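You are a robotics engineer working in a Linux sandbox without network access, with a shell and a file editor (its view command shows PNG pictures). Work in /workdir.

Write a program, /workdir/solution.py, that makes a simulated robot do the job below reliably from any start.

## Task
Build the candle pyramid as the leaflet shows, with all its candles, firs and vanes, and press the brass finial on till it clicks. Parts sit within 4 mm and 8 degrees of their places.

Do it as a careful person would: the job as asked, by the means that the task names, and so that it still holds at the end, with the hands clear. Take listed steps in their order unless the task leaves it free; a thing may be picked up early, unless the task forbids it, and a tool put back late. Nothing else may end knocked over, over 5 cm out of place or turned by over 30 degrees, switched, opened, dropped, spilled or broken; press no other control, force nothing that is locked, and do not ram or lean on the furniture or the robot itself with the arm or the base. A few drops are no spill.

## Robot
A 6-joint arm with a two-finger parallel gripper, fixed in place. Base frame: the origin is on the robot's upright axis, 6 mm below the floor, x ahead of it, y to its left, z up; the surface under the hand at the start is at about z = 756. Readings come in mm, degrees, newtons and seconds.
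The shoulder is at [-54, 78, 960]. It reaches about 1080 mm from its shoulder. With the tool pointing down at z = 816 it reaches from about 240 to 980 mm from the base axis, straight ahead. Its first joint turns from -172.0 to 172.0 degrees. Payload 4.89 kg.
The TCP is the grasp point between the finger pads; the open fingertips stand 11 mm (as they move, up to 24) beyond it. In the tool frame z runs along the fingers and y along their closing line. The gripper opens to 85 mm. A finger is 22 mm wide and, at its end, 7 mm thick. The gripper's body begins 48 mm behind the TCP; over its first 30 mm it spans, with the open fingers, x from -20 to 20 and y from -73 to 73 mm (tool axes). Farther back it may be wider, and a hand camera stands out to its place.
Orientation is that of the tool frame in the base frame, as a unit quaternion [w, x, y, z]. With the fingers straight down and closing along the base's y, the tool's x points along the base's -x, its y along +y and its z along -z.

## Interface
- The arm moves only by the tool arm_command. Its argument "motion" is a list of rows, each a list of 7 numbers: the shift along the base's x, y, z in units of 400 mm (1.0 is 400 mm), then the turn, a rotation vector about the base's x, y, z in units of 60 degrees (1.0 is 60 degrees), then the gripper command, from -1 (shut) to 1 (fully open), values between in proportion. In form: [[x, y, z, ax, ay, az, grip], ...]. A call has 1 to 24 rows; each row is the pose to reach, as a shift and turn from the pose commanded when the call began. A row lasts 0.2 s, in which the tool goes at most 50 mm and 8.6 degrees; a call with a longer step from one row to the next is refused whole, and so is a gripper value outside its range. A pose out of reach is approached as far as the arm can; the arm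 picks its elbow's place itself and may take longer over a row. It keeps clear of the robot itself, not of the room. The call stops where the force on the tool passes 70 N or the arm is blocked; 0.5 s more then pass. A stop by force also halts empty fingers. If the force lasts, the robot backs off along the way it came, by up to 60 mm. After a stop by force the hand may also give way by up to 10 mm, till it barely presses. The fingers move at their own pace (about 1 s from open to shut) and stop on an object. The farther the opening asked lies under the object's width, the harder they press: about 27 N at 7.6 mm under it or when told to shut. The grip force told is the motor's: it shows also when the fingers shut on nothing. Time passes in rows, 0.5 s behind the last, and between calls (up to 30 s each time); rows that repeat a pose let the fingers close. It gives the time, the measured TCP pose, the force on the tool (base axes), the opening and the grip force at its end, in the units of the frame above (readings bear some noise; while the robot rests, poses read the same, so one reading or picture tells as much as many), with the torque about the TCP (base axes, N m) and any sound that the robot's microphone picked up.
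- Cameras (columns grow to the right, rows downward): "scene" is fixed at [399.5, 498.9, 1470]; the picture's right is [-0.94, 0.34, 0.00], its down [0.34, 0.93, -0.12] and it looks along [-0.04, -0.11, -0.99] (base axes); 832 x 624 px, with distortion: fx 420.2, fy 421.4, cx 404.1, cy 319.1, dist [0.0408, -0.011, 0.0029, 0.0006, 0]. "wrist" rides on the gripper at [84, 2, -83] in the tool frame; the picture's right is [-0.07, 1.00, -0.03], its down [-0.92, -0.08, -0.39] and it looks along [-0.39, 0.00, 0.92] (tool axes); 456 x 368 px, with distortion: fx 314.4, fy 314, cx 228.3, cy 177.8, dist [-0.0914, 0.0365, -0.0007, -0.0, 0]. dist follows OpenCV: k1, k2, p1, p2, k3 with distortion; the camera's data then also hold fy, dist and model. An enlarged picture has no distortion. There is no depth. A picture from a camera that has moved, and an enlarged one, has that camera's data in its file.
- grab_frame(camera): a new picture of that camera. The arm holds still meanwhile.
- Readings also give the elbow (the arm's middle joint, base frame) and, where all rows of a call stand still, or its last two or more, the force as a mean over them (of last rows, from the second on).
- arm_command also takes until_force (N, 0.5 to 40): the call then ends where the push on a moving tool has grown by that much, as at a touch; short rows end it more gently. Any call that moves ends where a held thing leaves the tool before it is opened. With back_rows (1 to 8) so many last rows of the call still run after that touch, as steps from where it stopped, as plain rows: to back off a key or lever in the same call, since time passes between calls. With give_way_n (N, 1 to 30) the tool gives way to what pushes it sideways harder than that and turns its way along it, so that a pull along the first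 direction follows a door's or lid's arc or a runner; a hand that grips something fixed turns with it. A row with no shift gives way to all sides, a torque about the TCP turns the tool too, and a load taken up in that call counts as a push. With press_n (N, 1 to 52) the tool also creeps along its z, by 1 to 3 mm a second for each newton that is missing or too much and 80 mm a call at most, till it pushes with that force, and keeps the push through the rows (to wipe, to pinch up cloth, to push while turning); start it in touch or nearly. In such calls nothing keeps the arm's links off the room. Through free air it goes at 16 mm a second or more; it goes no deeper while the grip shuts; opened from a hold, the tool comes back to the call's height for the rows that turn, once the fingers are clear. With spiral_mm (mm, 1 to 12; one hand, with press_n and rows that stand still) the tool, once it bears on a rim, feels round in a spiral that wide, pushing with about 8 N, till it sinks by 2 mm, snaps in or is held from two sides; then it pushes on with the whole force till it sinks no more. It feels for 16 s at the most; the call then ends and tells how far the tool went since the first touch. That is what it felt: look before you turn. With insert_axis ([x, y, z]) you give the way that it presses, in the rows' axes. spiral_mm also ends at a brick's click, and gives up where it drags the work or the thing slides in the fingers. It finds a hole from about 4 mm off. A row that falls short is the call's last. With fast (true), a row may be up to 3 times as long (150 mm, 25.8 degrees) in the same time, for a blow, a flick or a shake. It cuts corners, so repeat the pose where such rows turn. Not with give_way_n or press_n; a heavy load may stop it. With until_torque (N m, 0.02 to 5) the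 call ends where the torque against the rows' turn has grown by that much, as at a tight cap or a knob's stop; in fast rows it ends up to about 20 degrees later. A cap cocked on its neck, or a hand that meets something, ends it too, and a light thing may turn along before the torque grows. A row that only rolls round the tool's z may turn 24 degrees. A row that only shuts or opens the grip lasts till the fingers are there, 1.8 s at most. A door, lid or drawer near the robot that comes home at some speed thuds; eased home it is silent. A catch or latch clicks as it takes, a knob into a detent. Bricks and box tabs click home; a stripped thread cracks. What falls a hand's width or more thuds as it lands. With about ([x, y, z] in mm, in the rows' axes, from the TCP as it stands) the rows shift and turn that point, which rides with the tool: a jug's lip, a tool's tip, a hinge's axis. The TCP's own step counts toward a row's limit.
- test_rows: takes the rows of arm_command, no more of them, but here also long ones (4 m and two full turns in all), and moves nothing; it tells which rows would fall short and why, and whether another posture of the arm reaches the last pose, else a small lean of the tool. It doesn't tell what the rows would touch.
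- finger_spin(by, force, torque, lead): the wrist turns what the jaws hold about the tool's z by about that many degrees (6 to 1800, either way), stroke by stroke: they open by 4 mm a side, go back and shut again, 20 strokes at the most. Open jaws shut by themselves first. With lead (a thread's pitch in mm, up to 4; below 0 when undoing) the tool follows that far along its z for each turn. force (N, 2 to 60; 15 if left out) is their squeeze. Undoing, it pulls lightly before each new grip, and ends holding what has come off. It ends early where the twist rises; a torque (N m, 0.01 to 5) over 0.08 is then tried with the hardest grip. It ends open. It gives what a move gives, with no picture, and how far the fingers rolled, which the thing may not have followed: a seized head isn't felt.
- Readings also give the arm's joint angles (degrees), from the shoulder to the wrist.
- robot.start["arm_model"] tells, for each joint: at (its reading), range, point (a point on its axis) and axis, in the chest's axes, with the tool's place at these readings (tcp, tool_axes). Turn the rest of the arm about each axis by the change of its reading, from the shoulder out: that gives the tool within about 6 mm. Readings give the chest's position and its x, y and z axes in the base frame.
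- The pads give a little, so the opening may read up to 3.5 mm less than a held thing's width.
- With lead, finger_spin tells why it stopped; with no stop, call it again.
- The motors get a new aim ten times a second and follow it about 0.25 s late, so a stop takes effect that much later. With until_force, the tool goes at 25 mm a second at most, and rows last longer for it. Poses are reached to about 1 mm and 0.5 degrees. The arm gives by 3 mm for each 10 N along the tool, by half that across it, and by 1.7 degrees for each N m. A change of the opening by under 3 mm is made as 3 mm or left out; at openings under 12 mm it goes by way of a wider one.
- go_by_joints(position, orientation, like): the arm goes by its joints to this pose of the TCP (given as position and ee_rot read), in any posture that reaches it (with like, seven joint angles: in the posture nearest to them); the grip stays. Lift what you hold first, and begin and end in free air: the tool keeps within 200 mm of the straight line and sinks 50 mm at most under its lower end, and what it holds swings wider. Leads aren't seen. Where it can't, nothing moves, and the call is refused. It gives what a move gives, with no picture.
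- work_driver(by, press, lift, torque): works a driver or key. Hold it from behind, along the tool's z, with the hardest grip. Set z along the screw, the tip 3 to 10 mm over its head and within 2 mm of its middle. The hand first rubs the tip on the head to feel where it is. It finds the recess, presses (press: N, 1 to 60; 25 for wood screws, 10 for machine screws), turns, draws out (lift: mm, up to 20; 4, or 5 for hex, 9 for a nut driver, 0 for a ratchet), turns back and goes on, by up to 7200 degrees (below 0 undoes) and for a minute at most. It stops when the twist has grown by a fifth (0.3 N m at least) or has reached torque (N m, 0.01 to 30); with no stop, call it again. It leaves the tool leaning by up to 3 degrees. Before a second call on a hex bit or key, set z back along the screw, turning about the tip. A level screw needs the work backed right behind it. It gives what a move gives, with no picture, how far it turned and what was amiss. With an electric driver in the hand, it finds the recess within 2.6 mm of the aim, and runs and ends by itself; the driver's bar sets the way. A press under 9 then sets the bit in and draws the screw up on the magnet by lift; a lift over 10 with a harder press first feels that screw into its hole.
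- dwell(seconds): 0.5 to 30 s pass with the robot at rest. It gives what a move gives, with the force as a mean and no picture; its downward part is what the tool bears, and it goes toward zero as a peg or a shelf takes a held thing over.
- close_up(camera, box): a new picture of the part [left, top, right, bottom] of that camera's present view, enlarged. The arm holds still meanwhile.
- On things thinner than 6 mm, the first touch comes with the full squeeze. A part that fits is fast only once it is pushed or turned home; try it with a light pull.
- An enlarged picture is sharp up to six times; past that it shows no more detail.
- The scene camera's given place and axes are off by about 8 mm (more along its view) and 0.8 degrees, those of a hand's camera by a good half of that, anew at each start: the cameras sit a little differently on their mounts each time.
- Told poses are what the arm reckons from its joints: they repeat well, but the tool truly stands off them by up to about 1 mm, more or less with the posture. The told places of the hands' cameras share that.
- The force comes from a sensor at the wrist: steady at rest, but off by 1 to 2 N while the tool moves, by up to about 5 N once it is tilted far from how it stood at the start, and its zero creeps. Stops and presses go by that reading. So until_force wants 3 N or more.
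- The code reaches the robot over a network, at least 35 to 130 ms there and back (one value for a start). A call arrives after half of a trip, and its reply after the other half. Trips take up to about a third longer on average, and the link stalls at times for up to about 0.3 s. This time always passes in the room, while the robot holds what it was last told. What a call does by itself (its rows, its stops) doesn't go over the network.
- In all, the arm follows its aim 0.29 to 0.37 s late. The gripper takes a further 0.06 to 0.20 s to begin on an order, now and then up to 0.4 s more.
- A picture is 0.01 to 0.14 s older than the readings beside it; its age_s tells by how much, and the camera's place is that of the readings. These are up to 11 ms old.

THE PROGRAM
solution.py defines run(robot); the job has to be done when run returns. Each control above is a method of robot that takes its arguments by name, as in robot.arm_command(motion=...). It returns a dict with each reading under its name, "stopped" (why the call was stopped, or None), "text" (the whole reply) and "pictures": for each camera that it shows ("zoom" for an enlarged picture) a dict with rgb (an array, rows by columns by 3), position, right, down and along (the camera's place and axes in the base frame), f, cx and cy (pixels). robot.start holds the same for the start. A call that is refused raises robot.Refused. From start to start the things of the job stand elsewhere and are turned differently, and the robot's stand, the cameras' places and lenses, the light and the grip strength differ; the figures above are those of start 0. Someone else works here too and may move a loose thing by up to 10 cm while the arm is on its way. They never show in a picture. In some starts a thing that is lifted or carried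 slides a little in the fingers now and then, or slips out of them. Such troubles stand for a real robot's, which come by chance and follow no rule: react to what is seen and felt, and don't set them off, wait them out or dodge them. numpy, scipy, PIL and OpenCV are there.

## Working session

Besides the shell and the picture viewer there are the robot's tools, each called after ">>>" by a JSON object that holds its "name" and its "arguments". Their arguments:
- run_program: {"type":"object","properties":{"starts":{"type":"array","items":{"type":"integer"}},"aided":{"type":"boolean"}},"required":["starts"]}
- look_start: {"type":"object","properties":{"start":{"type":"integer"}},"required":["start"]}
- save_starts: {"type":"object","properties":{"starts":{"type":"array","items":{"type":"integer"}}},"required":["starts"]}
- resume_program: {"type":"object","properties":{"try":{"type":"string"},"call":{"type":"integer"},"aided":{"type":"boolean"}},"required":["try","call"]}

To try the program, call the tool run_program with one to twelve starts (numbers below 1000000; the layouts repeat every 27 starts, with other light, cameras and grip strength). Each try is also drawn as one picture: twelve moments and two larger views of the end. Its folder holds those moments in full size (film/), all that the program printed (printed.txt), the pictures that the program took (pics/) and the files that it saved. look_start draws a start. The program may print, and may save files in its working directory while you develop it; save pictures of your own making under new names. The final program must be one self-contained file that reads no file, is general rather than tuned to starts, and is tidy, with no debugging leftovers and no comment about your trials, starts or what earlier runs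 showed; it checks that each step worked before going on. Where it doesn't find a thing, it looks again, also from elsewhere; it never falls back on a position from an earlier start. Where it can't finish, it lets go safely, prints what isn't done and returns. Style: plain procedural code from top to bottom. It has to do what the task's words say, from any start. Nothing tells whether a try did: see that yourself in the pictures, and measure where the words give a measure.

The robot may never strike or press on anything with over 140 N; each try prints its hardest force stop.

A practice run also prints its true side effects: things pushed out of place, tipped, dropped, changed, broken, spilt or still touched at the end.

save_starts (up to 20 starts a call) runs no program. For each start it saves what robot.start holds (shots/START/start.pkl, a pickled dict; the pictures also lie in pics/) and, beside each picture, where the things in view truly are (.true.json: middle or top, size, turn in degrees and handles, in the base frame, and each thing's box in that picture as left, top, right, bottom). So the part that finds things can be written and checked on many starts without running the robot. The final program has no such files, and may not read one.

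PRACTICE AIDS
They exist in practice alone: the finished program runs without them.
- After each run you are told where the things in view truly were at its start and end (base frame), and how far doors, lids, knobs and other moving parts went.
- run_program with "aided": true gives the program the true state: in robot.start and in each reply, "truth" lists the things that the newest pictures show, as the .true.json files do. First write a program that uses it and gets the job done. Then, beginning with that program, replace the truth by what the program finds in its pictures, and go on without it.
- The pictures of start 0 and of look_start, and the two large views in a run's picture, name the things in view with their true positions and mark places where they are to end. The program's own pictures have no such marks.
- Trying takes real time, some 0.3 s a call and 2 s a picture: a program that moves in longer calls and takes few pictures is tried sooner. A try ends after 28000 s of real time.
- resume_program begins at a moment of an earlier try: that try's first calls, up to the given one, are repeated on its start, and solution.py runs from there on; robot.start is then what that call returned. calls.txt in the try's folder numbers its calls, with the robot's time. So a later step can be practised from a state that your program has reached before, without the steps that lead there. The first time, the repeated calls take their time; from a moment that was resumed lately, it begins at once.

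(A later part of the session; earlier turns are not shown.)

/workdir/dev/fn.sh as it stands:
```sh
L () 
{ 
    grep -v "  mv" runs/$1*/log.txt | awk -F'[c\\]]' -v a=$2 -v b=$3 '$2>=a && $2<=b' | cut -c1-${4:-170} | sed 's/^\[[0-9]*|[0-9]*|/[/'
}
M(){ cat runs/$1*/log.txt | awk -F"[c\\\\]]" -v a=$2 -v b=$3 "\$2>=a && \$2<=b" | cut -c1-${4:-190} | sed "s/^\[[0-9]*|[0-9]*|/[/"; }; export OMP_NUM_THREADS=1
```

```bash
cd /workdir && . dev/fn.sh && M 023_start290 755 775; grep -n "^76[0-5]" runs/023_start290/calls.txt | cut -c1-300; M 023_start290 555 564; M 023_start268 515 526
```

```text
[c757] #119 fit vane 2 d[-0.51  0.2   0.31] r[-1.4 -0.4  0.3] s0.61 m0.61 n98 tilt42.3 z3.4
[c757] plan vane [-329. -155.    1.] cost 33 w 14.2 lean 20 seat 2 tip [5.6 1.2 2.5]
[c760] #120 fit vane 1 d[ 0.31 -0.03  0.  ] r[ 0.  -0.   0.1] s0.59 m0.59 n52 tilt42.4 z3.4
[c761]   mv {'until_force': 6} [161.  302.6 800.6] e [0.4 0.8 0.3] F [ 0.9 -1.3  1.6] T [0.17, 0.17, 0.07] w 20.4  
[c762]   mv {'until_force': 5} [163.  304.4 784.8] e [-0.2  0.5  0.1] F [ 1.  -1.2  1.4] T [0.17, 0.18, 0.07] w 20.4  
[c763]   mv  [162.9 305.1 787.8] e [-0.3  1.1  3.1] F [ 0.7  -1.47  3.6 ] T [0.09, 0.15, 0.04] w 12.8 stopped in row 1: the force on the tool passed its limit at  {'stops so far': 
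[c765]   mv {'until_force': 8} [162.6 304.3 809.8] e [-0.3 -0.8  0. ] F [ 1.1 -1.1  1.3] T [0.18, 0.17, 0.05] w 12.8  {'stops so far': '1, the hardest at 70 N'}
[c766] #121 hold d[ 0.14 -1.81 -2.3 ] r[11.3  0.9  0.5] s0.52 | slid d[ 0.14 -1.81 -2.3 ] r[11.3  0.9  0.5] s0.52 
[c767] #122 hold d[-0.03  0.02  0.01] r[ 0.6  0.  -0. ] s0.52 g-0.00 | slid d[-0.03  0.02  0.01] r[ 0.6  0.  -0. ] s0.52 g-0.00 
[c768]   mv  [496.5 516.4 982.9] e [-0.4 -1.3  0.2] F [0.3 0.9 0.5] T [-0.12, -0.04, 0.01] w 12.4  {'stops so far': '1, the hardest at 70 N'}
[c770]   mv  [576.  444.8 983.2] e [ 0.3 -0.1  0.5] F [0.5 1.  0.4] T [-0.15, 0.0, 0.03] w 12.4  {'stops so far': '1, the hardest at 70 N'}
[c771] #123 fit hub 2 d[-0.04  0.17 -0.22] r[0.1 0.  0. ] s0.72 m0.72 n110 tilt0.1 z151.6
[c772]   mv  [535.9 481.  967.3] e [-0.4 -0.5 -0.2] F [1.  0.8 0.3] T [-0.1, 0.06, 0.02] w 12.4  {'stops so far': '1, the hardest at 70 N'}
[c773] #124 hold d[0.03 0.26 0.13] r[0.2 0.1 0.1] s0.49 g-0.02 | slid d[0.03 0.26 0.13] r[0.2 0.1 0.1] s0.49 g-0.02 
[c774]   mv {'until_force': 5} [536.3 481.4 953.7] e [-0.2  0.2  0.2] F [0.5 0.9 0.5] T [-0.11, -0.01, 0.04] w 12.4  {'stops so far': '1, the hardest at 70 N'}
[c775]   mv  [536.2 481.1 951.1] e [-0.3 -0.1  0.1] F [0.5 0.6 0.6] T [-0.08, -0.01, 0.04] w 12.4  {'stops so far': '1, the hardest at 70 N'}
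760:760 1115.9 s close_up
761:761 1117.7 s arm_command
762:762 1120.4 s arm_command
763:763 1121.8 s arm_command
764:764 1121.9 s close_up
765:765 1124.6 s arm_command
[c555]   mv {'until_force': 6} [362.6 343.  802.3] e [-0.1  0.5 -0.2] F [-2.3  1.4  0.2] T [-0.09, -0.36, 0.05] w 23.6  
[c556]   mv {'until_force': 5} [362.5 340.4 786.6] e [ 0.2 -0.4 -0. ] F [-2.8  1.3  0. ] T [-0.09, -0.4, 0.02] w 23.6  
[c559]   mv {'until_force': 8} [362.4 340.5 808.8] e [ 0.  -0.2  0.2] F [-2.7  1.1 -0.9] T [-0.08, -0.3, 0.01] w 16.3  
[c560] #89 hold d[ 0.05 -0.57  0.05] r[-1.4  0.   1.1] s0.73 g0.11 | slid d[-0.22 -0.57  0.44] r[-1.2 -0.1  1.1] s0.73 g0.13 
[c562]   mv  [223.2 577.5 808. ] e [-0.2  0.2  0.8] F [-1.6  1.7  2. ] T [-0.35, -0.18, -0.2] w 7.2 stopped in row 13: the held thing left the tool; the command {'stopped in row 13'
[c562] PRINT Setback: a finial slipped out of the fingers.
[c564] ===== finial
[c515] #79 fit pillar 2 d[-0.26  0.27  0.5 ] r[0.4 0.2 1. ] s0.64 m0.80 n97 tilt0.2 z2.7
[c515] seated pillar [-0.37  0.12 -0.73] tilt 0.2 yaw 31.3
[c515] ===== finial
[c521] #80 fit finial 2 d[-0.22 -0.04 -0.32] r[-7.8  2.4 -1. ] s0.48 m0.56 n106 tilt87.7 z0.6
[c521] plan finial [350. -56.   1.] cost 29 w 17.0 lean 18 seat None tip [ 1.6 -0.4  7.2]
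[c524] #81 fit finial 1 d[ 0.3  -0.06 -0.  ] r[-0.  -0.  -0.1] s0.40 m0.56 n51 tilt87.8 z0.6
[c524] PRINT Setback: a finial is not where it was.
[c526] ===== finial
```

```bash
cd /workdir && . dev/fn.sh && grep -l "passed its limit" runs/*/log.txt | while read f; do echo $f $(grep -o "hardest at [0-9]* N" $f | tail -1); grep -B6 "passed its limit" $f | grep "plan \|passed" | cut -c1-170; done; echo; grep -h "plan vane" runs/0{17,19,20,22,23}*/log.txt | awk '{for(i=1;i<=NF;i++) if($i=="w") print int($(i+1)+0.5)}' | sort -n | uniq -c
```

```text
runs/020_start224/log.txt hardest at 135 N
[1554|2021|c1085] plan vane [-303. -175.    1.] cost 72 w 14.5 lean 25 seat None tip [ 5.4 -0.9  5.7]
[1567|2030|c1091]   mv  [255.6 232.  790.5] e [ 0.2 -0.2 -0.5] F [-1.27 -1.35  6.31] T [-0.01, -0.01, 0.0] w 0.0 stopped in row 2: the force on the tool passed its limit 
runs/022_start248/log.txt hardest at 93 N
[393|617|c290] plan fir [-122.  -93.    9.] cost 47 w 22.6 lean 57 seat None tip [ 0.7  0.4 11.9]
[411|642|c300]   mv  [460.1 375.1 790.1] e [-10.    5.  -18.7] F [-1.  -1.7  3.4] T [-0.15, -0.11, -0.03] w 22.1 stopped in row 13: the force on the tool passed its limit
runs/023_start290/log.txt hardest at 70 N
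[1112|1535|c757] plan vane [-329. -155.    1.] cost 33 w 14.2 lean 20 seat 2 tip [5.6 1.2 2.5]
[1122|1544|c763]   mv  [162.9 305.1 787.8] e [-0.3  1.1  3.1] F [ 0.7  -1.47  3.6 ] T [0.09, 0.15, 0.04] w 12.8 stopped in row 1: the force on the tool passed its limit a

      4 10
    196 11
     65 12
     13 13
      8 14
      8 15
```

```bash
cd /workdir && cat src/40_fit.py; sed -n 60,300p src/45_search.py; cat src/50_survey.py
```

```text
# ---------------------------------------------------------------- fitting shapes to pictures

ONE = np.float32(100)  # large maps are kept as whole numbers, in which this stands for 1


def hidden(view, points, things):
    """Which of the points the things or the fingers hide from the camera."""
    eye = view["eye"][:3, 3]
    covered = np.zeros(len(points), bool)
    sights = unit(points - eye)
    for thing in [*things, {"pose": view["tool"], "shape": hand_shape(round(view["width"] * 2) / 2)}]:
        shape, offset = thing["shape"], middle_of(thing) - eye
        near = ~covered & (offset @ offset - (sights @ offset) ** 2 < shape["radius"] ** 2)
        if near.any():
            planes = (shape["planes"] @ inv(thing["pose"])).astype(np.float32)
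            here = points[near].astype(np.float32) @ planes[:, :3].T + (planes[:, 3] + np.float32(0.15))
            rise = (eye - points[near]).astype(np.float32) @ planes[:, :3].T
            crossing = -here / np.where(rise == 0, np.float32(1e-9), rise)
            enters = np.maximum.reduceat(np.where(rise < 0, crossing, 0), shape["pieces"], 1)
            leaves = np.minimum.reduceat(np.where(rise >= 0, crossing, 1), shape["pieces"], 1)
            covered[near] = (enters < leaves).any(1)
    return covered


def visible_edges(view, thing, around, most=260):
    """Indices of the thing's edge points that show in the picture, and how surely each shows."""
    shape = thing["shape"]
    to_eye = carry(inv(thing["pose"]), view["eye"][:3, 3]) - shape["points"]
    front = np.einsum("ijk,ik->ij", shape["faces"], to_eye) > 0
    outline = front[:, 0] != front[:, 1]
    chosen = np.flatnonzero(outline | front[:, 0] & (shape["sharp"] | shape["rim"]))
    spots, depth = project(view, carry(thing["pose"], shape["points"][chosen]))
    seen = in_picture(view, spots) & (depth > 20)
    chosen, depth = chosen[seen], depth[seen]
    pixels = shape["lengths"][chosen] * norm(np.cross(shape["along"][chosen], unit(to_eye[chosen]))) * view["f"] / depth
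    chosen = chosen[np.diff(np.floor(np.r_[0, pixels.cumsum()] / max(2.0, pixels.sum() / most))) > 0]
    chosen = chosen[~hidden(view, carry(thing["pose"], shape["points"][chosen]), [thing, *around])]
    return chosen, np.where(outline | shape["rim"], 1.0, 0.5)[chosen]


def slopes(view):
    """The picture's brightness, and the slopes of it and of two colour differences to the right and downward."""
    if "slopes" not in view:
        mix = np.float32([[0.33, 0.34, 0.33], [0.9, -0.9, 0], [0.4, 0.4, -0.8]])
        image = cv2.GaussianBlur(view["rgb"].astype(np.float32) @ mix.T, (0, 0), 0.6 if view["f"] < 600 else 1.0)
        view["slopes"] = (np.uint8(image[..., 0]),
                          *(np.int16(cv2.Sobel(image, -1, *way, scale=ONE / 8)) for way in ((1, 0), (0, 1))))
    return view["slopes"]


def find_edges(view, points, along, reach):
    """For each edge point, the clearest picture edges beside it: their offsets (mm) along a normal and their clarity."""
    brightness, right, down = slopes(view)
    spots, depth = project(view, points)
    normal = unit(np.cross(points - view["eye"][:3, 3], along))
    across = (normal @ view["eye"][:3, :3])[:, :2]
    pixel = depth * norm(across) / view["f"]
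    across = unit(across).astype(np.float32)[:, None]
    span = int(np.clip(reach / np.median(pixel), 3, 70)) + 1
    steps = np.arange(-span, span + 1)
    places = spots[:, None] + steps[:, None] * across
    gx, gy = sample(right, places) / ONE, sample(down, places) / ONE
    slope = norm(gx * across[..., :1] + gy * across[..., 1:])
    sideways = norm(gy * across[..., :1] - gx * across[..., 1:])
    before, at, after = slope[:, :-2], slope[:, 1:-1], slope[:, 2:]
    strength = np.maximum(at - 1.5 * sideways[:, 1:-1], 0) * (at > before) * (at >= after)
    strength /= 1.5 + 0.03 * sample(brightness, places[:, span - 3:span + 4:2]).mean(1, keepdims=True)
    offsets = (steps[1:-1] + np.clip((after - before) / 2 / np.maximum(2 * at - before - after, 1e-6), -1, 1))
    best = np.argsort(-strength, 1)[:, :5]
    strength = np.take_along_axis(strength, best, 1)
    return normal, np.take_along_axis(offsets, best, 1) * pixel[:, None], strength ** 2 / (1 + strength ** 2), pixel


def gather_edges(thing, views, edges, reach):
    rows = []
    for view, (chosen, trust) in zip(views, edges):
        if len(chosen) > 5:
            points = carry(thing["pose"], thing["shape"]["points"][chosen])
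            along = thing["shape"]["along"][chosen] @ thing["pose"][:3, :3].T
            rows.append((points, trust / max(1, len(chosen) / 60), *find_edges(view, points, along, reach)))
    return [np.concatenate(column) for column in zip(*rows)]


def fit(thing, views, slack=(5, 5, 5, 8, 8, 8), reach=3.0, frame=None, around=(), growth=0.0):
    """A copy of the thing, moved so that its edges lie on those in the pictures.

    slack says how far it may be off along and about the axes of the frame; growth does so for its size.
    The copy's "support" is the share of its visible edges that were found.
    """
    frame = shift(*middle_of(thing)) if frame is None else frame
    stiffness = 1 / np.maximum(np.r_[slack[:3], np.radians(slack[3:]), growth], 1e-6) ** 2
    start, found, change = thing["pose"], dict(thing, support=0.0, shown=0.0), np.zeros(7)
    reaches = [r for r in reach / 1.7 ** np.arange(6) if r > 0.6] + [0.5, 0.5]
    for stage, tolerance in enumerate(reaches):
        if stage % 2 == 0:
            edges = [visible_edges(view, found, around) for view in views]
        columns = gather_edges(found, views, edges, 1.6 * tolerance)
        if not columns:
            return dict(thing, support=0.0, shown=0.0)
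        points, trust, normal, offsets, clarity, pixel = columns
        local, normal = carry(inv(frame), points) - change[:3], normal @ frame[:3, :3]
        jacobian = np.c_[normal, np.cross(local, normal), (local * normal).sum(1)]
        width, step, rows = np.hypot(0.6 * tolerance, 0.7 * pixel)[:, None], np.zeros(7), np.arange(len(points))
        for _ in range(4):
            merit = clarity / (1 + ((offsets - (jacobian @ step)[:, None]) / width) ** 2 / 2) ** 2
            best = merit.argmax(1)
            weight = trust * merit[rows, best] / (0.3 ** 2 + (0.7 * pixel) ** 2)
            step = np.linalg.solve(jacobian.T * weight @ jacobian + np.diag(stiffness),
                                   jacobian.T * weight @ offsets[rows, best] - stiffness * change)
        change += step
        moved = shift(*change[:3]) @ turn(np.degrees(change[3:6])) @ np.diag([*[1 + change[6]] * 3, 1])
        found.update(pose=frame @ moved @ inv(frame) @ start, shown=trust.sum(),
                     support=trust @ merit[rows, best] / trust.sum())
    return found


def calibrate(views):
    """Finds how the hand camera truly sits from points that several pictures share, and returns those points."""
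    sift = cv2.SIFT_create(1500, contrastThreshold=0.01, enable_precise_upscale=True)
    rays, marks = [], []
    for view in views:
        keys, descriptions = sift.detectAndCompute(cv2.cvtColor(view["rgb"], cv2.COLOR_RGB2GRAY), None)
        rays.append(ring((np.reshape([key.pt for key in keys], (-1, 2)) - view["centre"]) / view["f"], 1))
        marks.append(descriptions)
    pairs, sights = [], []
    for i, j in itertools.combinations([k for k in range(len(views)) if len(rays[k]) > 10], 2):
        matches = [a for a, b in cv2.BFMatcher().knnMatch(marks[i], marks[j], k=2) if a.distance < 0.7 * b.distance]
        for match in sorted(matches, key=lambda m: m.distance)[:200]:
            pairs.append((i, j))
            sights.append((rays[i][match.queryIdx], rays[j][match.trainIdx]))
    pairs, sights, tools = np.array(pairs), unit(np.array(sights)), np.array([view["tool"] for view in views])

    def mount(change):
        return S["told mount"] @ shift(*change[:3]) @ turn(change[3:] / 6)

    def meet(change):
        eyes = (tools @ mount(change))[pairs]
        a, b = np.einsum("npij,npj->pni", eyes[..., :3, :3], sights)
        gap, normal = eyes[:, 1, :3, 3] - eyes[:, 0, :3, 3], np.cross(a, b)
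        miss = 400 * (normal * gap).sum(1) / np.maximum(np.hypot(norm(np.cross(gap, a)), norm(np.cross(gap, b))), 1)
        distance = (np.cross(gap, b) * normal).sum(1) / np.maximum(norm(normal), 1e-6) ** 2
        return miss, eyes[:, 0, :3, 3] + a * distance[:, None], norm(normal)

    change = np.zeros(6)
    for limit, spread_px in ((20, 3), (4, 0.7), (1.2, 0.3)):
        miss, points, parallax = meet(change)
        good = (abs(miss) < limit) & (abs(points[:, 2] - TABLE_HEIGHT - 80) < 140) & (parallax > 0.15)
        pairs, sights = pairs[good], sights[good]
        change = least_squares(lambda c: np.r_[meet(c)[0], c / 30], change, loss="cauchy", f_scale=spread_px).x
    S["mount"] = mount(change)
    for view in views:
        view["eye"] = view["tool"] @ S["mount"]
    return meet(change)[1]


    return {"clues": total, "levels": np.array(levels), "cells": cells, "frame": S["ground"]}


def clue_maps(stack, colour):
    """The two maps of edges and the map of one colour, for all levels."""
    return [stack["clues"][..., channel] / ONE for channel in (1, 2, 3 + list(COLOURS).index(colour))]


def correlate(stack, maps, points, weights):
    """For each cell, the weighted sum of one clue's maps at the points, were their origin in that cell."""
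    rows, columns = maps.shape[1:]
    total = np.zeros((rows, columns), np.float32)
    levels = abs(points[:, 2:] - stack["levels"]).argmin(1)
    for (x, y), k, weight in zip(np.round(points[:, :2] / CELL).astype(int), levels, np.float32(weights)):
        total[max(0, -y):rows - max(0, y), max(0, -x):columns - max(0, x)] += (
            maps[k, max(0, y):rows + min(0, y), max(0, x):columns + min(0, x)] * weight)
    return total


def scan(stack, kind, rests, allowed, count, yaws):
    """The likeliest poses of a kind of thing that rests in one of the given ways in the allowed cells."""
    shape, (cosines, sines, paint) = S["shapes"][kind], clue_maps(stack, PAINT[kind])
    best, which, poses = np.zeros(allowed.shape, np.float32), np.zeros(allowed.shape, int), []
    skin = shape["skin"][np.linspace(0, len(shape["skin"]) - 1, 29).astype(int)]
    for rest in rests:
        upward = shape["faces"] @ rest[2, :3] > 0.05
        chosen = np.flatnonzero((upward[:, 0] != upward[:, 1]) | upward[:, 0] & (shape["sharp"] | shape["rim"]))
        lengths = (shape["lengths"] * (1 + shape["rim"]))[chosen].cumsum()
        chosen = chosen[np.searchsorted(lengths, np.arange(0.5, 47) / 47 * lengths[-1])]
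        for yaw in yaws if kind not in ROUND or rest[2, 2] < 0.99 else [0]:
            pose = turn(Z * yaw) @ shift(*-carry(rest, shape["middle"])[:2]) @ rest
            points = carry(pose, shape["points"][chosen])
            compass = 2 * np.radians(bearing(pose[:3, :3] @ shape["along"][chosen].T) + 90)
            edges = correlate(stack, cosines, points, np.cos(compass)) + correlate(stack, sines, points, np.sin(compass))
            colour = correlate(stack, paint, carry(pose, skin), np.ones(len(skin)))
            score = (edges / len(points) + 0.1) * (colour / len(skin) + 0.1)
            which[score > best] = len(poses)
            best = np.maximum(best, score)
            poses.append(pose)
    best = (best - 0.8 * cv2.blur(best, (9, 9))) * allowed  # wood grain scores all over, a thing only where it is
    peaks = sorted(zip(*np.nonzero((best == cv2.dilate(best, np.ones((7, 7)))) & (best > 0.015))), key=lambda at: -best[at])
    return [(best[at], stack["frame"] @ shift(*stack["cells"][at]) @ poses[which[at]]) for at in peaks[:count]]


def resting(kind, rotation):
    """The pose, so turned, in which the thing just touches the plane z = 0."""
    return shift(z=-carry(rotation, S["shapes"][kind]["corners"])[:, 2].min()) @ rotation


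def lying_vane(roll):
    poses = [resting("vane", turn(Y * pitch) @ turn(X * roll)) for pitch in range(-15, 16)]
    return min(poses, key=lambda pose: carry(pose, [35, 0, 5])[2])


def rest_groups(kind):
    """The ways in which a kind of thing may rest, in groups from the usual to the rare."""
    if kind == "vane":
        return [[resting(kind, turn(Y * 3))], [lying_vane(roll) for roll in range(-90, 91, 22)],
                [lying_vane(roll) for roll in range(110, 251, 28)]]
    if kind in ROUND:
        tilts = [[0], [90, 103], [75, 60, 45, 25, 120]]
        return [[resting(kind, turn(Y * tilt)) for tilt in group] for group in tilts]
    leaning = [turn(Y * (7 if kind == "crossbar" else 14)) @ turn(Z * spin) for spin in
               {"crossbar": (0,), "hub": (0, 30), "turntable": (0, 40, 80)}[kind]]
    over = {"crossbar": turn(X * 90), "hub": turn(Y * 90), "turntable": turn(Y * 147)}[kind]
    return [[np.eye(4)], [resting(kind, rotation) for rotation in leaning], [resting(kind, over)]]


def judge(thing, views, around):
    """Gives a fitted thing its merit, from 0 to 1, by its edges and its colour."""
    skin = thing["shape"]["skin"]
    points = carry(thing["pose"], skin[np.linspace(0, len(skin) - 1, 97).astype(int)])
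    matches = [0.0]
    for view in views:
        spots = project(view, points)[0]
        seen = in_picture(view, spots)
        seen[seen] = ~hidden(view, points[seen], around)
        if seen.any():
            matches += list(sample(likeness(view, PAINT[thing["kind"]]), spots[None, seen])[0])
    edges = thing["support"] / FAINT.get(thing["kind"], 1) * min(1, thing["shown"] / 20)
    in_use = thing["built"] or S["held"] is not None
    return dict(thing, merit=edges * np.clip(np.mean(matches) / 0.6, 0.75 * in_use, 1))


def overlap(a, b):
    if norm(middle_of(a) - middle_of(b)) > a["shape"]["radius"] + b["shape"]["radius"]:
        return False
    same = a["kind"] == b["kind"]
    return (depth_in(b, carry(a["pose"], a["shape"]["skin"][::3])) > (-3 if same else -0.5)).mean() > 0.33


def has_room(thing, around, play=12.0):
    """Whether a thing can be where it is thought to: neither that deep in the ground nor in one of the things round it."""
    corners = corners_of(thing)
    sunk = S["ground"][2, 3] - corners[:, 2] - MAT_THICKNESS * (beyond_mat(corners) > -8)
    return sunk.max() < play and not any(overlap(thing, other) for other in around)


def accept(guesses, enough, sure=0.55):
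    """Takes the best guesses for what is missing. One that is not sure has to stand a closer look first.

    The turntable's brass boss can pass for the finial till the turntable is found.
    """
    for guess in sorted(guesses, key=lambda one: -one["merit"]):
        if guess["merit"] > enough and missing(guess["kind"]) and has_room(guess, S["things"]):
            if guess["merit"] > sure or measure(guess, facing(middle_of(guess))):
                S["things"] = others(*(finial for finial in loose("finial") if overlap(finial, guess))) + [guess]
                continue
            for twin in guesses:
                if norm(middle_of(twin) - middle_of(guess)) < 8 and abs(twin["pose"][:3, 2] @ guess["pose"][:3, 2]) > 0.9:
                    twin["merit"] *= twin["kind"] != guess["kind"]


def floors(stack):
    """The heights over the mat at which a part may have come to rest, each with its cells."""
    cells = carry(S["ground"], np.dstack([stack["cells"], np.zeros(stack["cells"].shape[:2])]))
    found = {0: beyond_mat(cells) < 25, -MAT_THICKNESS: beyond_mat(cells) > -25}
    for thing in S["things"]:
        local = carry(inv(level(thing["pose"])), cells)[..., :2]
        if thing["kind"] == "leaflet":
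            found[-MAT_THICKNESS] &= (abs(local - [0, 200]) > 195).any(-1)
        elif thing["kind"] in TOPS:
            height = 8 * round(((thing["pose"] - S["ground"])[2, 3] + TOPS[thing["kind"]]) / 8)
            extent = thing["shape"]["corners"][:, :2].max(0) + (80 if thing["kind"] == "hub" and built("vane") else 20)
            found[height] = found.get(height, False) | (abs(local) < extent).all(-1)
    return [(height, allowed) for height, allowed in found.items() if allowed.any()]


def search(kinds, views, low, high):
    """Adds to the known things those that are missing, as far as the pictures show them on this patch of ground."""
    stack, leads, guesses = stack_clues(views, low, high), {}, []
    for rarity, enough in enumerate((0.55, 0.33, 0.24)):
        for kind in filter(missing, kinds):
            period = PERIOD.get(kind, 360) if rarity == 0 else 360
            yaws = np.arange(0, period, np.clip(200 // S["shapes"][kind]["radius"], 2, 10))
            rests, count = rest_groups(kind)[rarity], 12 + 3 * missing(kind)
            scans = [found for height, allowed in floors(stack)
                     for found in scan(stack, kind, shift(z=height) @ rests, allowed, count, yaws)]
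            leads[kind, rarity] = [new_thing(kind, pose) for _, pose in sorted(scans, key=lambda found: -found[0])]
        for (kind, _), waiting in leads.items():
            fresh = [thing for thing in waiting if missing(kind) and has_room(thing, S["things"])]
            guesses += [judge(fit(thing, views, (5, 5, 4, 10, 10, 10), around=S["things"]), views, S["things"])
                        for thing in fresh[:2 * missing(kind) + 3]]
            waiting[:] = fresh[2 * missing(kind) + 3:]
        accept(guesses, enough)


def missing(kind):
    return STEPS.get(kind, 1) - sum(thing["kind"] == kind for thing in S["things"])


# ---------------------------------------------------------------- surveying the table

TABLE_HEIGHT = 756.0  # roughly; the pictures give the true one
TABLE = (-450, -250), (450, 380)  # the corners of the ground round the mat's middle where parts may lie


def mat_guesses(view):
    """Poses where an orange plate lies in a blue mat on a table that is not blue, the likeliest first."""
    cell, cells = 8.0, np.arange(-140, 141)
    ground = np.stack([*np.meshgrid(cells * cell, cells * cell), np.full((len(cells),) * 2, TABLE_HEIGHT + 12)], -1)
    spots, _ = project(view, ground)
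    colour = sample(view["rgb"], spots) + np.float32(8)
    seen = (in_picture(view, spots) & (norm(ground[..., :2]) > 220)).astype(np.float32)
    blue = np.clip(np.log(colour[..., 2] / colour[..., 0]), -1.0, 0.3) * seen
    x, y = np.meshgrid(*[np.arange(-52, 53) * cell] * 2)
    guesses = []
    for yaw in range(-180, 180, 3):
        cos, sin = np.cos(np.radians(yaw)), np.sin(np.radians(yaw))
        u, v = x * cos + y * sin, y * cos - x * sin
        mat, plate = np.maximum(abs(u) - 330, abs(v) - 148), np.maximum(abs(u - 10) - 105, abs(v - 42) - 62)
        means = []
        for zone in (plate < -8, (plate > 12) & (plate < 45), (mat < 0) & (plate > 12), (mat > 5) & (mat < 35)):
            kernel = (zone / zone.sum()).astype(np.float32)
            share = cv2.filter2D(seen, -1, kernel, borderType=cv2.BORDER_CONSTANT)
            mean = cv2.filter2D(blue, -1, kernel, borderType=cv2.BORDER_CONSTANT) / np.maximum(share, 0.01)
            means.append(np.where(share > 0.45, mean, np.nan))
        score = np.nan_to_num(np.maximum(means[1] - means[0], 0) * np.maximum(means[2] - means[3], 0))
        best = np.unravel_index(score.argmax(), score.shape)
        guesses.append((np.sqrt(score[best]), shift(*ground[best] - 4 * Z) @ turn(Z * yaw)))
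    distinct = []
    for score, pose in sorted(guesses, key=lambda guess: -guess[0]):
        if score > 0.2 and all(norm(pose[:3, 3] - other[:3, 3]) > 200 for _, other in distinct):
            distinct.append((score, pose))
    return distinct


def facing(point, offset=0.0):
    """The tool's heading at that point with its last joint turned by the offset."""
    return posture(shift(*point))[0][0, 0] + offset


def overview(mat):
    """Wide pictures of the mat and the table round it, each spot from three sides."""
    spots = [(-270, 140), (-240, -70), (0, -80), (240, -70), (280, 110)]
    if norm(carry(mat, [-270, 140, 0]) - S["tool"][:3, 3]) > norm(carry(mat, [280, 110, 0]) - S["tool"][:3, 3]):
        spots.reverse()
    views, side = [], -np.sign(posture(S["tool"])[0][0, 5] + 1e-6)
    for offset in (115 * side, 0, -115 * side):
        for u, v in spots:
            target = carry(mat, [u, v, 0])
            if travel(viewpoint(target, 365, facing(target, offset))):
                views.append(snap())
        spots.reverse()
    return views


def base_views(middle):
    """Closer pictures of the base, with the hand leaning all ways."""
    views, side = [], -np.sign(posture(S["tool"])[0][0, 5] + 1e-6)
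    for offset, lean in ((150, (0, -12)), (80, (0, 18)), (60, (18, -24)), (0, (0, 20)), (-60, (-18, -24)), (-80, (0, 18))):
        if travel(viewpoint(middle, 330, facing(middle, offset * side), (lean[0] * side, lean[1]))):
            views.append(snap([middle], 120))
    return views


def find_base(rough, points, wide, close):
    """Finds the base, which gives the kit's size, the racks and the ground: a frame in the mat's middle.

    Tells whether it is there. The racks show which way round it stands.
    """
    local = carry(inv(rough), points)
    heights = local[(abs(local[:, :2] - [12, 42]) < [95, 50]).all(1), 2]
    if len(heights) < 10:
        return False
    make_shapes(0.96)
    S["ground"] = rough @ shift(z=np.median(heights))
    stack = stack_clues(wide, (-180, -110), (200, 190), [0])
    guesses = scan(stack, "base", [np.eye(4)], np.ones(stack["cells"].shape[:2]), 3, range(-12, 13, 2))
    fits = [fit(new_thing("base", pose), wide + close, (9, 9, 9, 0, 0, 5), 6, pose, growth=0.05) for _, pose in guesses]
    base = max(fits, key=lambda thing: thing["support"], default={"support": 0})
    if base["support"] < 0.35:
        return False
    make_shapes(0.96 * norm(base["pose"][:3, 0]))
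    for pose in level(base["pose"]), level(base["pose"]) @ turn(Z * 180):
        S["ground"] = pose @ shift(*-BASE_PLACE * S["scale"])
        racks = [new_thing(kind, S["ground"] @ shift(*np.array(place) * S["scale"])) for kind, (_, place) in RACKS.items()]
        if np.mean([fit(rack, wide, (1, 1, 0.3, 0, 0, 1))["support"] for rack in racks]) > 0.3:
            S["base"] = dict(new_thing("base", pose), built=True)
            S["things"] = [S["base"], *racks]
            return True
    return False


def find_leaflet(views):
    """Finds the leaflet, which stands behind the mat and has to be kept clear of."""
    stack = stack_clues(views, (-400, 140), (400, 440), [0, 7, 13, *range(30, 250, 20)])
    scans = scan(stack, "leaflet", [shift(z=-4) @ turn(X * 60)], stack["cells"][..., 1] > MAT[1], 5, range(-16, 17))
    fits = [fit(new_thing("leaflet", pose), views, (9, 9, 2, 0.5, 0, 3), 8, level(pose)) for _, pose in scans]
    accept([judge(found, views, []) for found in fits], 0.2, 0)


def survey():
    """Finds the base, the leaflet and the parts. Tells whether the base was found."""
    for swing in (0, 40, -80):
        if swing:
            travel(turn_about(S["shoulder"], Z * swing) @ S["tool"])
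        for _, rough in mat_guesses(snap(camera="scene"))[:2]:
            wide, close = overview(rough), base_views(carry(rough, [12, 42, 17]))
            if len(wide + close) > 8 and find_base(rough, calibrate(wide + close), wide, close):
                find_leaflet(wide)
                search(STEPS, wide, *TABLE)
                return True
    return False
```

```bash
cd /workdir && ls -t dev | head -70 | tr '\n' ' '; echo; ls runs | tr '\n' ' '; for r in runs/*start{144,171,198,117}*; do echo == $r; tail -5 $r/printed.txt | cut -c1-200; done
```

```text
x_end.py t_plan.py t_moved.py a.png t_search.py lib.py x_lay.py search.new plan.new plan.old t_drop.py x_self.py t_rank.py t_mem.py t_hold.py v.py t_match2.py t_match.py fn.sh hooks.py resume.txt x_stuck.py t_stats.py sum.sh plan.out x_skew.py x.py top.py t_ins.py ed.py t_dims2.py build.sh t_dims.py dims.py t_base.py t_cal.py b.png gather.py t_view.py c.png t_mat.py ortho.py rect.py __pycache__ fy ba.py show.py mont.py sheet_wrist_24.png sheet_wrist_12.png sheet_wrist_0.png sheet_scene_18.png sheet_scene_9.png sheet_scene_0.png sheet.py 
002_start1 004_start0 005_start0 006_start0 007_start0 009_start108 009_start109 009_start110 010_start111 010_start112 010_start113 010_start114 010_start115 010_start116 010_start117 010_start118 010_start119 010_start120 010_start121 010_start122 011_start123 011_start124 011_start125 011_start126 011_start127 011_start128 011_start129 011_start130 011_start131 011_start132 011_start133 011_start134 012_start113 012_start122 013_start122 014_start113 015_start135 015_start136 015_start138 015_start139 015_start144 015_start149 015_start153 015_start155 016_start119 016_start122 016_start127 016_start134 017_start162 017_start165 017_start170 017_start171 017_start174 017_start180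 017_start182 017_start187 018_start171 019_start189 019_start193 019_start194 019_start196 019_start197 019_start198 019_start199 019_start200 019_start202 019_start209 019_start214 020_start220 020_start221 020_start222 020_start223 020_start224 020_start231 020_start232 020_start233 020_start237 020_start238 020_start239 020_start240 021_start0 022_start245 022_start246 022_start248 022_start250 022_start251 022_start263 023_start264 023_start265 023_start266 023_start267 023_start268 023_start269 023_start270 023_start272 023_start277 023_start278 023_start288 023_start290 024_start265 024_start266 024_start270 024_start278 == runs/015_start144
Setback: the candle's seat is not where it was.
Setback: the fingers met something on the way to a candle.
Setback: the candle's seat is not where it was.
Setback: the candle's seat is not where it was.
Not done: candle, turntable, fir, shaft, pillar, crossbar, hub, vane, finial.
== runs/017_start171
Setback: the fir's seat is not where it was.
Setback: the fir's seat is not where it was.
Setback: the fir's seat is not where it was.
Setback: the fir's seat is not where it was.
Not done: fir, shaft, pillar, crossbar, hub, vane, finial.
== runs/018_start171
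== runs/019_start198
Setback: the fir can't be taken where it is.
Setback: the fir can't be taken where it is.
Setback: the fir can't be taken where it is.
Setback: the fir can't be taken where it is.
Not done: fir, shaft, pillar, crossbar, hub, vane, finial.
== runs/010_start117
15 6 53
```

```bash
cd /workdir && . dev/fn.sh; cat dev/x_stuck.py; cut -c1-170 runs/018_start171/log.txt | sed 's/^\[[0-9]*|[0-9]*|/[/' | head -90; ls runs/018_start171 runs/018_start171/d runs/019_start198/st
```

```text
def lift():
    z0=S['tool'][2,3]; F0=S['force']; t=S['held']
    def say(tag): log('X',tag,'z %.1f'%(S['tool'][2,3]-z0),'aim %.1f'%(S['aim'][2,3]-z0),(S['force']).round(1))
    def up(n):
        for _ in range(n):
            if S['force'][2]<-4: break
            move([shift(z=.5)@S['aim']],touching=True); say('up')
    say('start'); up(12)
    for k in range(4):
        p=t['pose'][:3,3]; A=S['aim']
        move(line(A,turn_about(p,Z*20)@A)+line(turn_about(p,Z*20)@A,turn_about(p,-Z*20)@A)+line(turn_about(p,-Z*20)@A,A),touching=True); say('twist'); up(3)
    for k in range(3):
        note(S['robot'].dwell(seconds=5)); say('dwell'); up(3)
    for ax in (X,Y,X,Y):
        p=t['pose'][:3,3]+3*Z; A=S['aim']; ax=S['ground'][:3,:3]@ax
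        move([turn_about(p,ax*a)@A for a in (3,6,6,3,0,-3,-6,-6,-3,0)],touching=True); say('rock'); up(3)
    for _ in range(10): move([shift(z=1)@S['aim']],touching=True); say('pull')
    log_pic(t,'stuck'); raise SystemExit
[c258] ===== fir
[c264] #1 fit fir 2 d[ 0.17  3.12 -0.1 ] r[-0.4  2.  -0.7] s0.65 m0.82 n119 tilt0.7 z0.6
[c264] plan fir [ 158. -104.   27.] cost 10 w 22.1 lean 1 seat 1 tip [ 0.  0. 10.]
[c267] #2 fit fir 1 d[ 0.   -0.15  0.01] r[ 0.  0. -0.] s0.72 m0.90 n59 tilt0.7 z0.6
[c268]   mv {'until_force': 6} [532.5 527.1 803.4] e [-0.  -0.   0.1] F [-0.5 -0.4  0.7] T [0.08, -0.09, -0.01] w 27.6  
[c269]   mv {'until_force': 5} [532.8 527.3 787.4] e [0.3 0.1 0.1] F [-0.1 -0.2  1.1] T [0.04, -0.04, 0.01] w 27.6  
[c271] X start z 0.0 aim -0.1 [ 0.2 -0.7  1. ]
[c272]   mv  [533.  527.4 787.5] e [ 0.4  0.2 -0.4] F [ 0.2 -0.5  1.1] T [0.01, -0.08, 0.84] w 21.6  
[c272] X up z 0.0 aim 0.4 [ 0.2 -0.5  1.1]
[c273]   mv  [533.  527.4 787.6] e [ 0.4  0.2 -0.8] F [-0.5 -1.  -1.1] T [0.07, -0.12, 0.84] w 21.6  
[c273] X up z 0.1 aim 0.9 [-0.5 -1.  -1.1]
[c274]   mv  [533.  527.4 787.6] e [ 0.4  0.2 -1.3] F [-0.4 -1.1 -2. ] T [0.03, -0.07, 0.84] w 21.6  
[c274] X up z 0.1 aim 1.4 [-0.4 -1.1 -2. ]
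[c275]   mv  [533.  527.4 787.7] e [ 0.4  0.2 -1.7] F [ 0.2 -0.7 -5.4] T [0.08, -0.14, 0.85] w 21.6  
[c275] X up z 0.2 aim 1.9 [ 0.2 -0.7 -5.4]
[c276]   mv  [532.8 527.3 789.1] e [ 0.2  0.1 -0.3] F [-0.5 -0.1 -0.5] T [0.08, -0.04, -0.64] w 22.0  
[c276] X twist z 1.6 aim 1.9 [-0.5 -0.1 -0.5]
[c277]   mv  [533.  527.5 789.2] e [ 0.4  0.3 -0.7] F [-1.5 -0.8 -0.1] T [-0.04, -0.01, 0.59] w 21.6  
[c277] X up z 1.7 aim 2.4 [-1.5 -0.8 -0.1]
[c278]   mv  [533.  527.6 789.2] e [ 0.4  0.4 -1.2] F [ 0.  -1.2 -2.7] T [0.15, -0.14, 0.77] w 21.6  
[c278] X up z 1.7 aim 2.9 [ 0.  -1.2 -2.7]
[c279]   mv  [533.  527.6 789.3] e [ 0.4  0.4 -1.6] F [-0.8 -1.  -3. ] T [0.08, -0.15, 0.77] w 21.6  
[c279] X up z 1.8 aim 3.4 [-0.8 -1.  -3. ]
[c280]   mv  [533.  527.  790.6] e [ 0.4 -0.2 -0.3] F [-0.5 -0.4 -2.3] T [0.13, -0.06, -0.85] w 21.6  
[c280] X twist z 3.1 aim 3.4 [-0.5 -0.4 -2.3]
[c281]   mv  [533.  527.  790.6] e [ 0.4 -0.2 -0.8] F [ 0.2 -0.3 -4.9] T [0.12, -0.01, -0.84] w 21.6  
[c281] X up z 3.1 aim 3.9 [ 0.2 -0.3 -4.9]
[c282]   mv  [532.8 527.3 792. ] e [0.2 0.1 0.6] F [ 1.1  1.3 -1.9] T [0.15, -0.14, 0.58] w 21.6  
[c282] X twist z 4.5 aim 3.9 [ 1.1  1.3 -1.9]
[c283]   mv  [532.8 527.4 792. ] e [0.2 0.2 0.1] F [ 0.4 -0.1 -1.7] T [0.03, -0.03, 0.77] w 21.6  
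[c283] X up z 4.5 aim 4.4 [ 0.4 -0.1 -1.7]
[c284]   mv  [532.8 527.4 792.1] e [ 0.2  0.2 -0.3] F [ 0.2 -0.6 -2.3] T [0.05, -0.03, 0.77] w 21.6  
[c284] X up z 4.6 aim 4.9 [ 0.2 -0.6 -2.3]
[c285]   mv  [532.8 527.4 792.1] e [ 0.2  0.2 -0.8] F [ 0.6 -0.6 -5.3] T [0.09, -0.04, 0.78] w 21.6  
[c285] X up z 4.6 aim 5.4 [ 0.6 -0.6 -5.3]
[c286]   mv  [533.2 526.7 793.7] e [ 0.6 -0.5  0.8] F [-0.4 -0.9  3.2] T [-0.01, -0.05, -0.18] w 21.1  
[c286] X twist z 6.2 aim 5.4 [-0.4 -0.9  3.2]
[c287]   mv  [533.2 526.7 793.7] e [ 0.6 -0.5  0.3] F [-0.7 -0.5  3.1] T [-0.03, -0.09, -0.2] w 21.1  
[c287] X up z 6.2 aim 5.9 [-0.7 -0.5  3.1]
[c288]   mv  [533.2 526.7 793.7] e [ 0.6 -0.5 -0.2] F [ 0.1 -0.2  1. ] T [0.01, -0.03, -0.19] w 21.1  
[c288] X up z 6.2 aim 6.4 [ 0.1 -0.2  1. ]
[c289]   mv  [533.2 526.7 793.7] e [ 0.6 -0.5 -0.7] F [-0.1 -0.4  0.6] T [0.04, -0.04, -0.2] w 21.1  
[c289] X up z 6.2 aim 6.9 [-0.1 -0.4  0.6]
[c290] X dwell z 6.2 aim 6.9 [-0.4 -0.4  0.7]
[c291]   mv  [533.2 526.7 793.7] e [ 0.6 -0.5 -1.2] F [ 0.1 -0.3 -2. ] T [0.06, -0.01, -0.23] w 21.1  
[c291] X up z 6.2 aim 7.4 [ 0.1 -0.3 -2. ]
[c292]   mv  [533.2 526.7 793.8] e [ 0.6 -0.5 -1.6] F [-0.5 -0.7 -2.5] T [0.08, -0.07, -0.22] w 21.1  
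[c292] X up z 6.3 aim 7.9 [-0.5 -0.7 -2.5]
[c293]   mv  [533.2 526.8 793.8] e [ 0.6 -0.4 -2.1] F [ 0.5 -2.7 -4.6] T [-0.06, -0.1, -0.22] w 21.1  
[c293] X up z 6.3 aim 8.4 [ 0.5 -2.7 -4.6]
[c294] X dwell z 6.5 aim 8.4 [ 0.4 -2.8 -4.4]
[c295] X dwell z 6.7 aim 8.4 [ 0.4 -2.8 -4.1]
[c296]   mv  [532.7 527.  794.5] e [ 0.1 -0.2 -1.4] F [ 2.3 -0.2 -5.5] T [0.06, -0.17, -0.33] w 21.1  
[c296] X rock z 7.0 aim 8.4 [ 2.3 -0.2 -5.5]
[c297]   mv  [532.8 527.1 794.6] e [ 0.2 -0.1 -1.3] F [ 1.5  0.2 -2.6] T [0.09, -0.16, -0.19] w 21.1  
[c297] X rock z 7.1 aim 8.4 [ 1.5  0.2 -2.6]
[c298]   mv  [532.9 527.2 794.6] e [ 0.3 -0.  -1.8] F [ 0.3 -0.2 -4.9] T [0.08, -0.12, -0.19] w 21.1  
[c298] X up z 7.1 aim 8.9 [ 0.3 -0.2 -4.9]
[c299]   mv  [532.7 527.2 794.8] e [ 0.1 -0.  -1.6] F [-0.2 -1.1 -5.8] T [0.05, -0.04, -0.25] w 21.1  
[c299] X rock z 7.3 aim 8.9 [-0.2 -1.1 -5.8]
[c300]   mv  [532.8 527.  794.9] e [ 0.2 -0.2 -1.5] F [-1.  -0.8 -3.3] T [0.04, -0.07, -0.08] w 21.1  
[c300] X rock z 7.4 aim 8.9 [-1.  -0.8 -3.3]
[c301]   mv  [532.7 527.  794.9] e [ 0.1 -0.2 -2. ] F [-0.5 -0.5 -6. ] T [0.05, -0.11, -0.09] w 21.1  
[c301] X up z 7.4 aim 9.4 [-0.5 -0.5 -6. ]
[c302]   mv  [532.7 527.  795. ] e [ 0.1 -0.2 -2.9] F [-0.6 -0.8 -8.4] T [0.09, -0.14, -0.1] w 21.1  
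[c302] X pull z 7.5 aim 10.4 [-0.6 -0.8 -8.4]
[c303]   mv  [532.8 526.8 795.1] e [ 0.2 -0.4 -3.8] F [ -0.4  -0.8 -11.3] T [0.08, -0.12, -0.09] w 21.1  
[c303] X pull z 7.6 aim 11.4 [ -0.4  -0.8 -11.3]
[c304]   mv  [532.8 526.8 795.4] e [ 0.2 -0.4 -4.5] F [ -0.8  -0.7 -13.6] T [0.05, -0.15, -0.09] w 21.1  
[c304] X pull z 7.9 aim 12.4 [ -0.8  -0.7 -13.6]
[c305]   mv  [533.  527.3 796. ] e [ 0.4  0.1 -4.9] F [ -0.7  -0.9 -13.4] T [0.05, -0.09, -0.1] w 21.1  
[c305] X pull z 8.5 aim 13.4 [ -0.7  -0.9 -13.4]
[c306]   mv  [532.7 527.2 797.6] e [ 0.1 -0.  -4.3] F [ -0.4   0.  -13.9] T [0.0, -0.03, -0.09] w 21.1  
[c306] X pull z 10.1 aim 14.4 [ -0.4   0.  -13.9]
[c307]   mv  [532.7 527.3 798.1] e [ 0.1  0.1 -4.8] F [ -0.4  -0.1 -13.4] T [-0.03, -0.03, -0.09] w 21.1  
[c307] X pull z 10.6 aim 15.4 [ -0.4  -0.1 -13.4]
[c308]   mv  [532.9 527.5 799.7] e [ 0.3  0.3 -4.2] F [ -0.8  -0.2 -13.4] T [0.02, -0.09, -0.12] w 21.1  
[c308] X pull z 12.2 aim 16.4 [ -0.8  -0.2 -13.4]
[c309]   mv  [532.9 527.5 800.2] e [ 0.3  0.3 -4.7] F [ -0.7  -0.2 -13.2] T [-0.01, -0.07, -0.12] w 21.1  
[c309] X pull z 12.7 aim 17.4 [ -0.7  -0.2 -13.2]
[c310]   mv  [532.9 527.5 800.9] e [ 0.3  0.3 -5. ] F [ -0.4  -0.2 -13.5] T [-0.02, -0.02, -0.13] w 21.1  
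[c310] X pull z 13.4 aim 18.4 [ -0.4  -0.2 -13.5]
[c311]   mv  [532.9 527.7 802.4] e [ 0.3  0.5 -4.5] F [ -0.5  -0.3 -14. ] T [0.04, -0.01, -0.13] w 21.1  
[c311] X pull z 14.9 aim 19.4 [ -0.5  -0.3 -14. ]
[c312] #3 stuck
runs/018_start171:
calls.txt
d
film
film.png
log.txt
pics
printed.txt
solution.py
st

runs/018_start171/d:
001.pkl
002.pkl
003.pkl

runs/019_start198/st:
135.pkl
177.pkl
219.pkl
260.pkl
299.pkl
321.pkl
439.pkl
462.pkl
488.pkl
496.pkl
504.pkl
51.pkl
512.pkl
521.pkl
93.pkl
```

```bash
cd /workdir && . dev/fn.sh; grep -n "plan fir\|PRINT\|until_force': 8" runs/019_start198/log.txt | sed -n '6,50p' | cut -c1-200; cat dev/v.py
```

```text
141:[428|830|c266] plan fir [ 323. -184.   19.] cost 10 w 22.1 lean 0 seat 2 tip [ 0.  0. 10.]
145:[446|845|c274]   mv {'until_force': 8} [710.5 481.9 801.8] e [-0.1  0.1  0.2] F [0.2 0.9 0.5] T [-0.13, 0.05, 0.0] w 22.0  
167:[492|906|c305] plan fir [ 158. -104.   27.] cost 10 w 22.1 lean 1 seat 0 tip [ 0.  0. 10.]
171:[507|927|c313]   mv {'until_force': 8} [533.8 527.  788.1] e [ -0.1  -0.4 -22.1] F [-1.6 -1.8  1.6] T [-0.11, 0.07, 0.8] w 21.7 stopped in row 4: the force on the tool changed by as much a 
172:[508|931|c314]   mv {'until_force': 8} [534.2 527.3 788.3] e [  0.3  -0.1 -21.9] F [ 0.6 -0.3  1.5] T [-0.1, 0.04, 0.82] w 21.7 stopped in row 4: the force on the tool changed by as much a 
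173:[510|935|c315]   mv {'until_force': 8} [534.  526.8 788.7] e [  0.1  -0.6 -21.5] F [0.1 0.1 1.7] T [-0.14, -0.02, 0.62] w 21.7 stopped in row 3: the force on the tool changed by as much a 
176:[520|977|c319] PRINT Setback: a fir slipped out of the fingers.
197:[712|1158|c409] plan fir [ 128. -174.   19.] cost 12 w 22.1 lean 0 seat 1 tip [ 0.  0. 10.]
201:[730|1171|c417]   mv {'until_force': 8} [517.3 453.8 801.9] e [-0.1  0.3 -0.1] F [0.5 1.2 0.8] T [-0.15, 0.06, 0.02] w 22.0  
208:[756|1208|c433] PRINT Setback: the fir can't be made out in the fingers.
215:[848|1594|c460] PRINT Setback: the fir can't be taken where it is.
223:[954|1929|c486] PRINT Setback: the fir can't be taken where it is.
226:[1026|2268|c494] PRINT Setback: the fir can't be taken where it is.
229:[1100|2613|c502] PRINT Setback: the fir can't be taken where it is.
232:[1170|2950|c510] PRINT Setback: the fir can't be taken where it is.
235:[1246|3237|c519] PRINT Setback: the fir can't be taken where it is.
238:[1320|3545|c527] PRINT Setback: the fir can't be taken where it is.
239:[1356|3564|c531] PRINT Not done: fir, shaft, pillar, crossbar, hub, vane, finial.
"""v.py RUN COLS WIDTH n[:view][r] ... -> dev/a.png ; r = raw"""
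exec(open('/workdir/dev/lib.py').read())
def getd(run,n):
    d=pickle.load(open(glob.glob(f'/workdir/runs/{run}*/d/{int(n):03d}.pkl')[0],'rb'))
    if S.get('scale')!=d['scale']: make_shapes(d['scale']); [f.cache_clear() for f in (grasps,surface,hand_boxes,hand_corners)]
    for t in d['things']+[d[k] for k in ('before','found') if k in d]: t['shape']=S['shapes'][t['kind']]
    S.update(ground=d['ground'],things=d['things'],base=d['things'][0],lost=[],held=None)
    if 'found' in d:
        d['me']=min((t for t in d['things'] if t['kind']==d['found']['kind']),key=lambda t:abs(t['pose']-d['before']['pose']).sum(),default=d['before']); d['around']=others(d['me'])
    if d['views']: S['mount']=inv(d['views'][0]['tool'])@d['views'][0]['eye']
    return d
if __name__=='__main__' and sys.argv[0].endswith('v.py'):
    run,cols,w=sys.argv[1],int(sys.argv[2]),int(sys.argv[3]); ims=[];nm=[]
    for a in sys.argv[4:]:
        if '_' in a: run=a; continue
        raw=a.endswith('r'); a=a.rstrip('r'); n,*k=a.split(':'); d=getd(run,n)
        for v in ([d['views'][int(k[0])]] if k else d['views']):
            T=[] if raw else [d['found']] if d['tag'] in('fit','hold') else d['things']
            ims.append(overlay(v,T,d.get('around',d['things'])+([d['me']] if 'me' in d and len(T)>1 else []))); nm.append(f"{n} {d['tag']}")
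    mont(ims,cols,w,names=nm)
```

```bash
cd /workdir && . dev/fn.sh; python3 dev/v.py 018_start171 2 560 1r 2r 3r; ls runs/018_start171/pics | tail -4
```

```text
305_zoom.json
305_zoom.png
350_zoom.json
350_zoom.png
```

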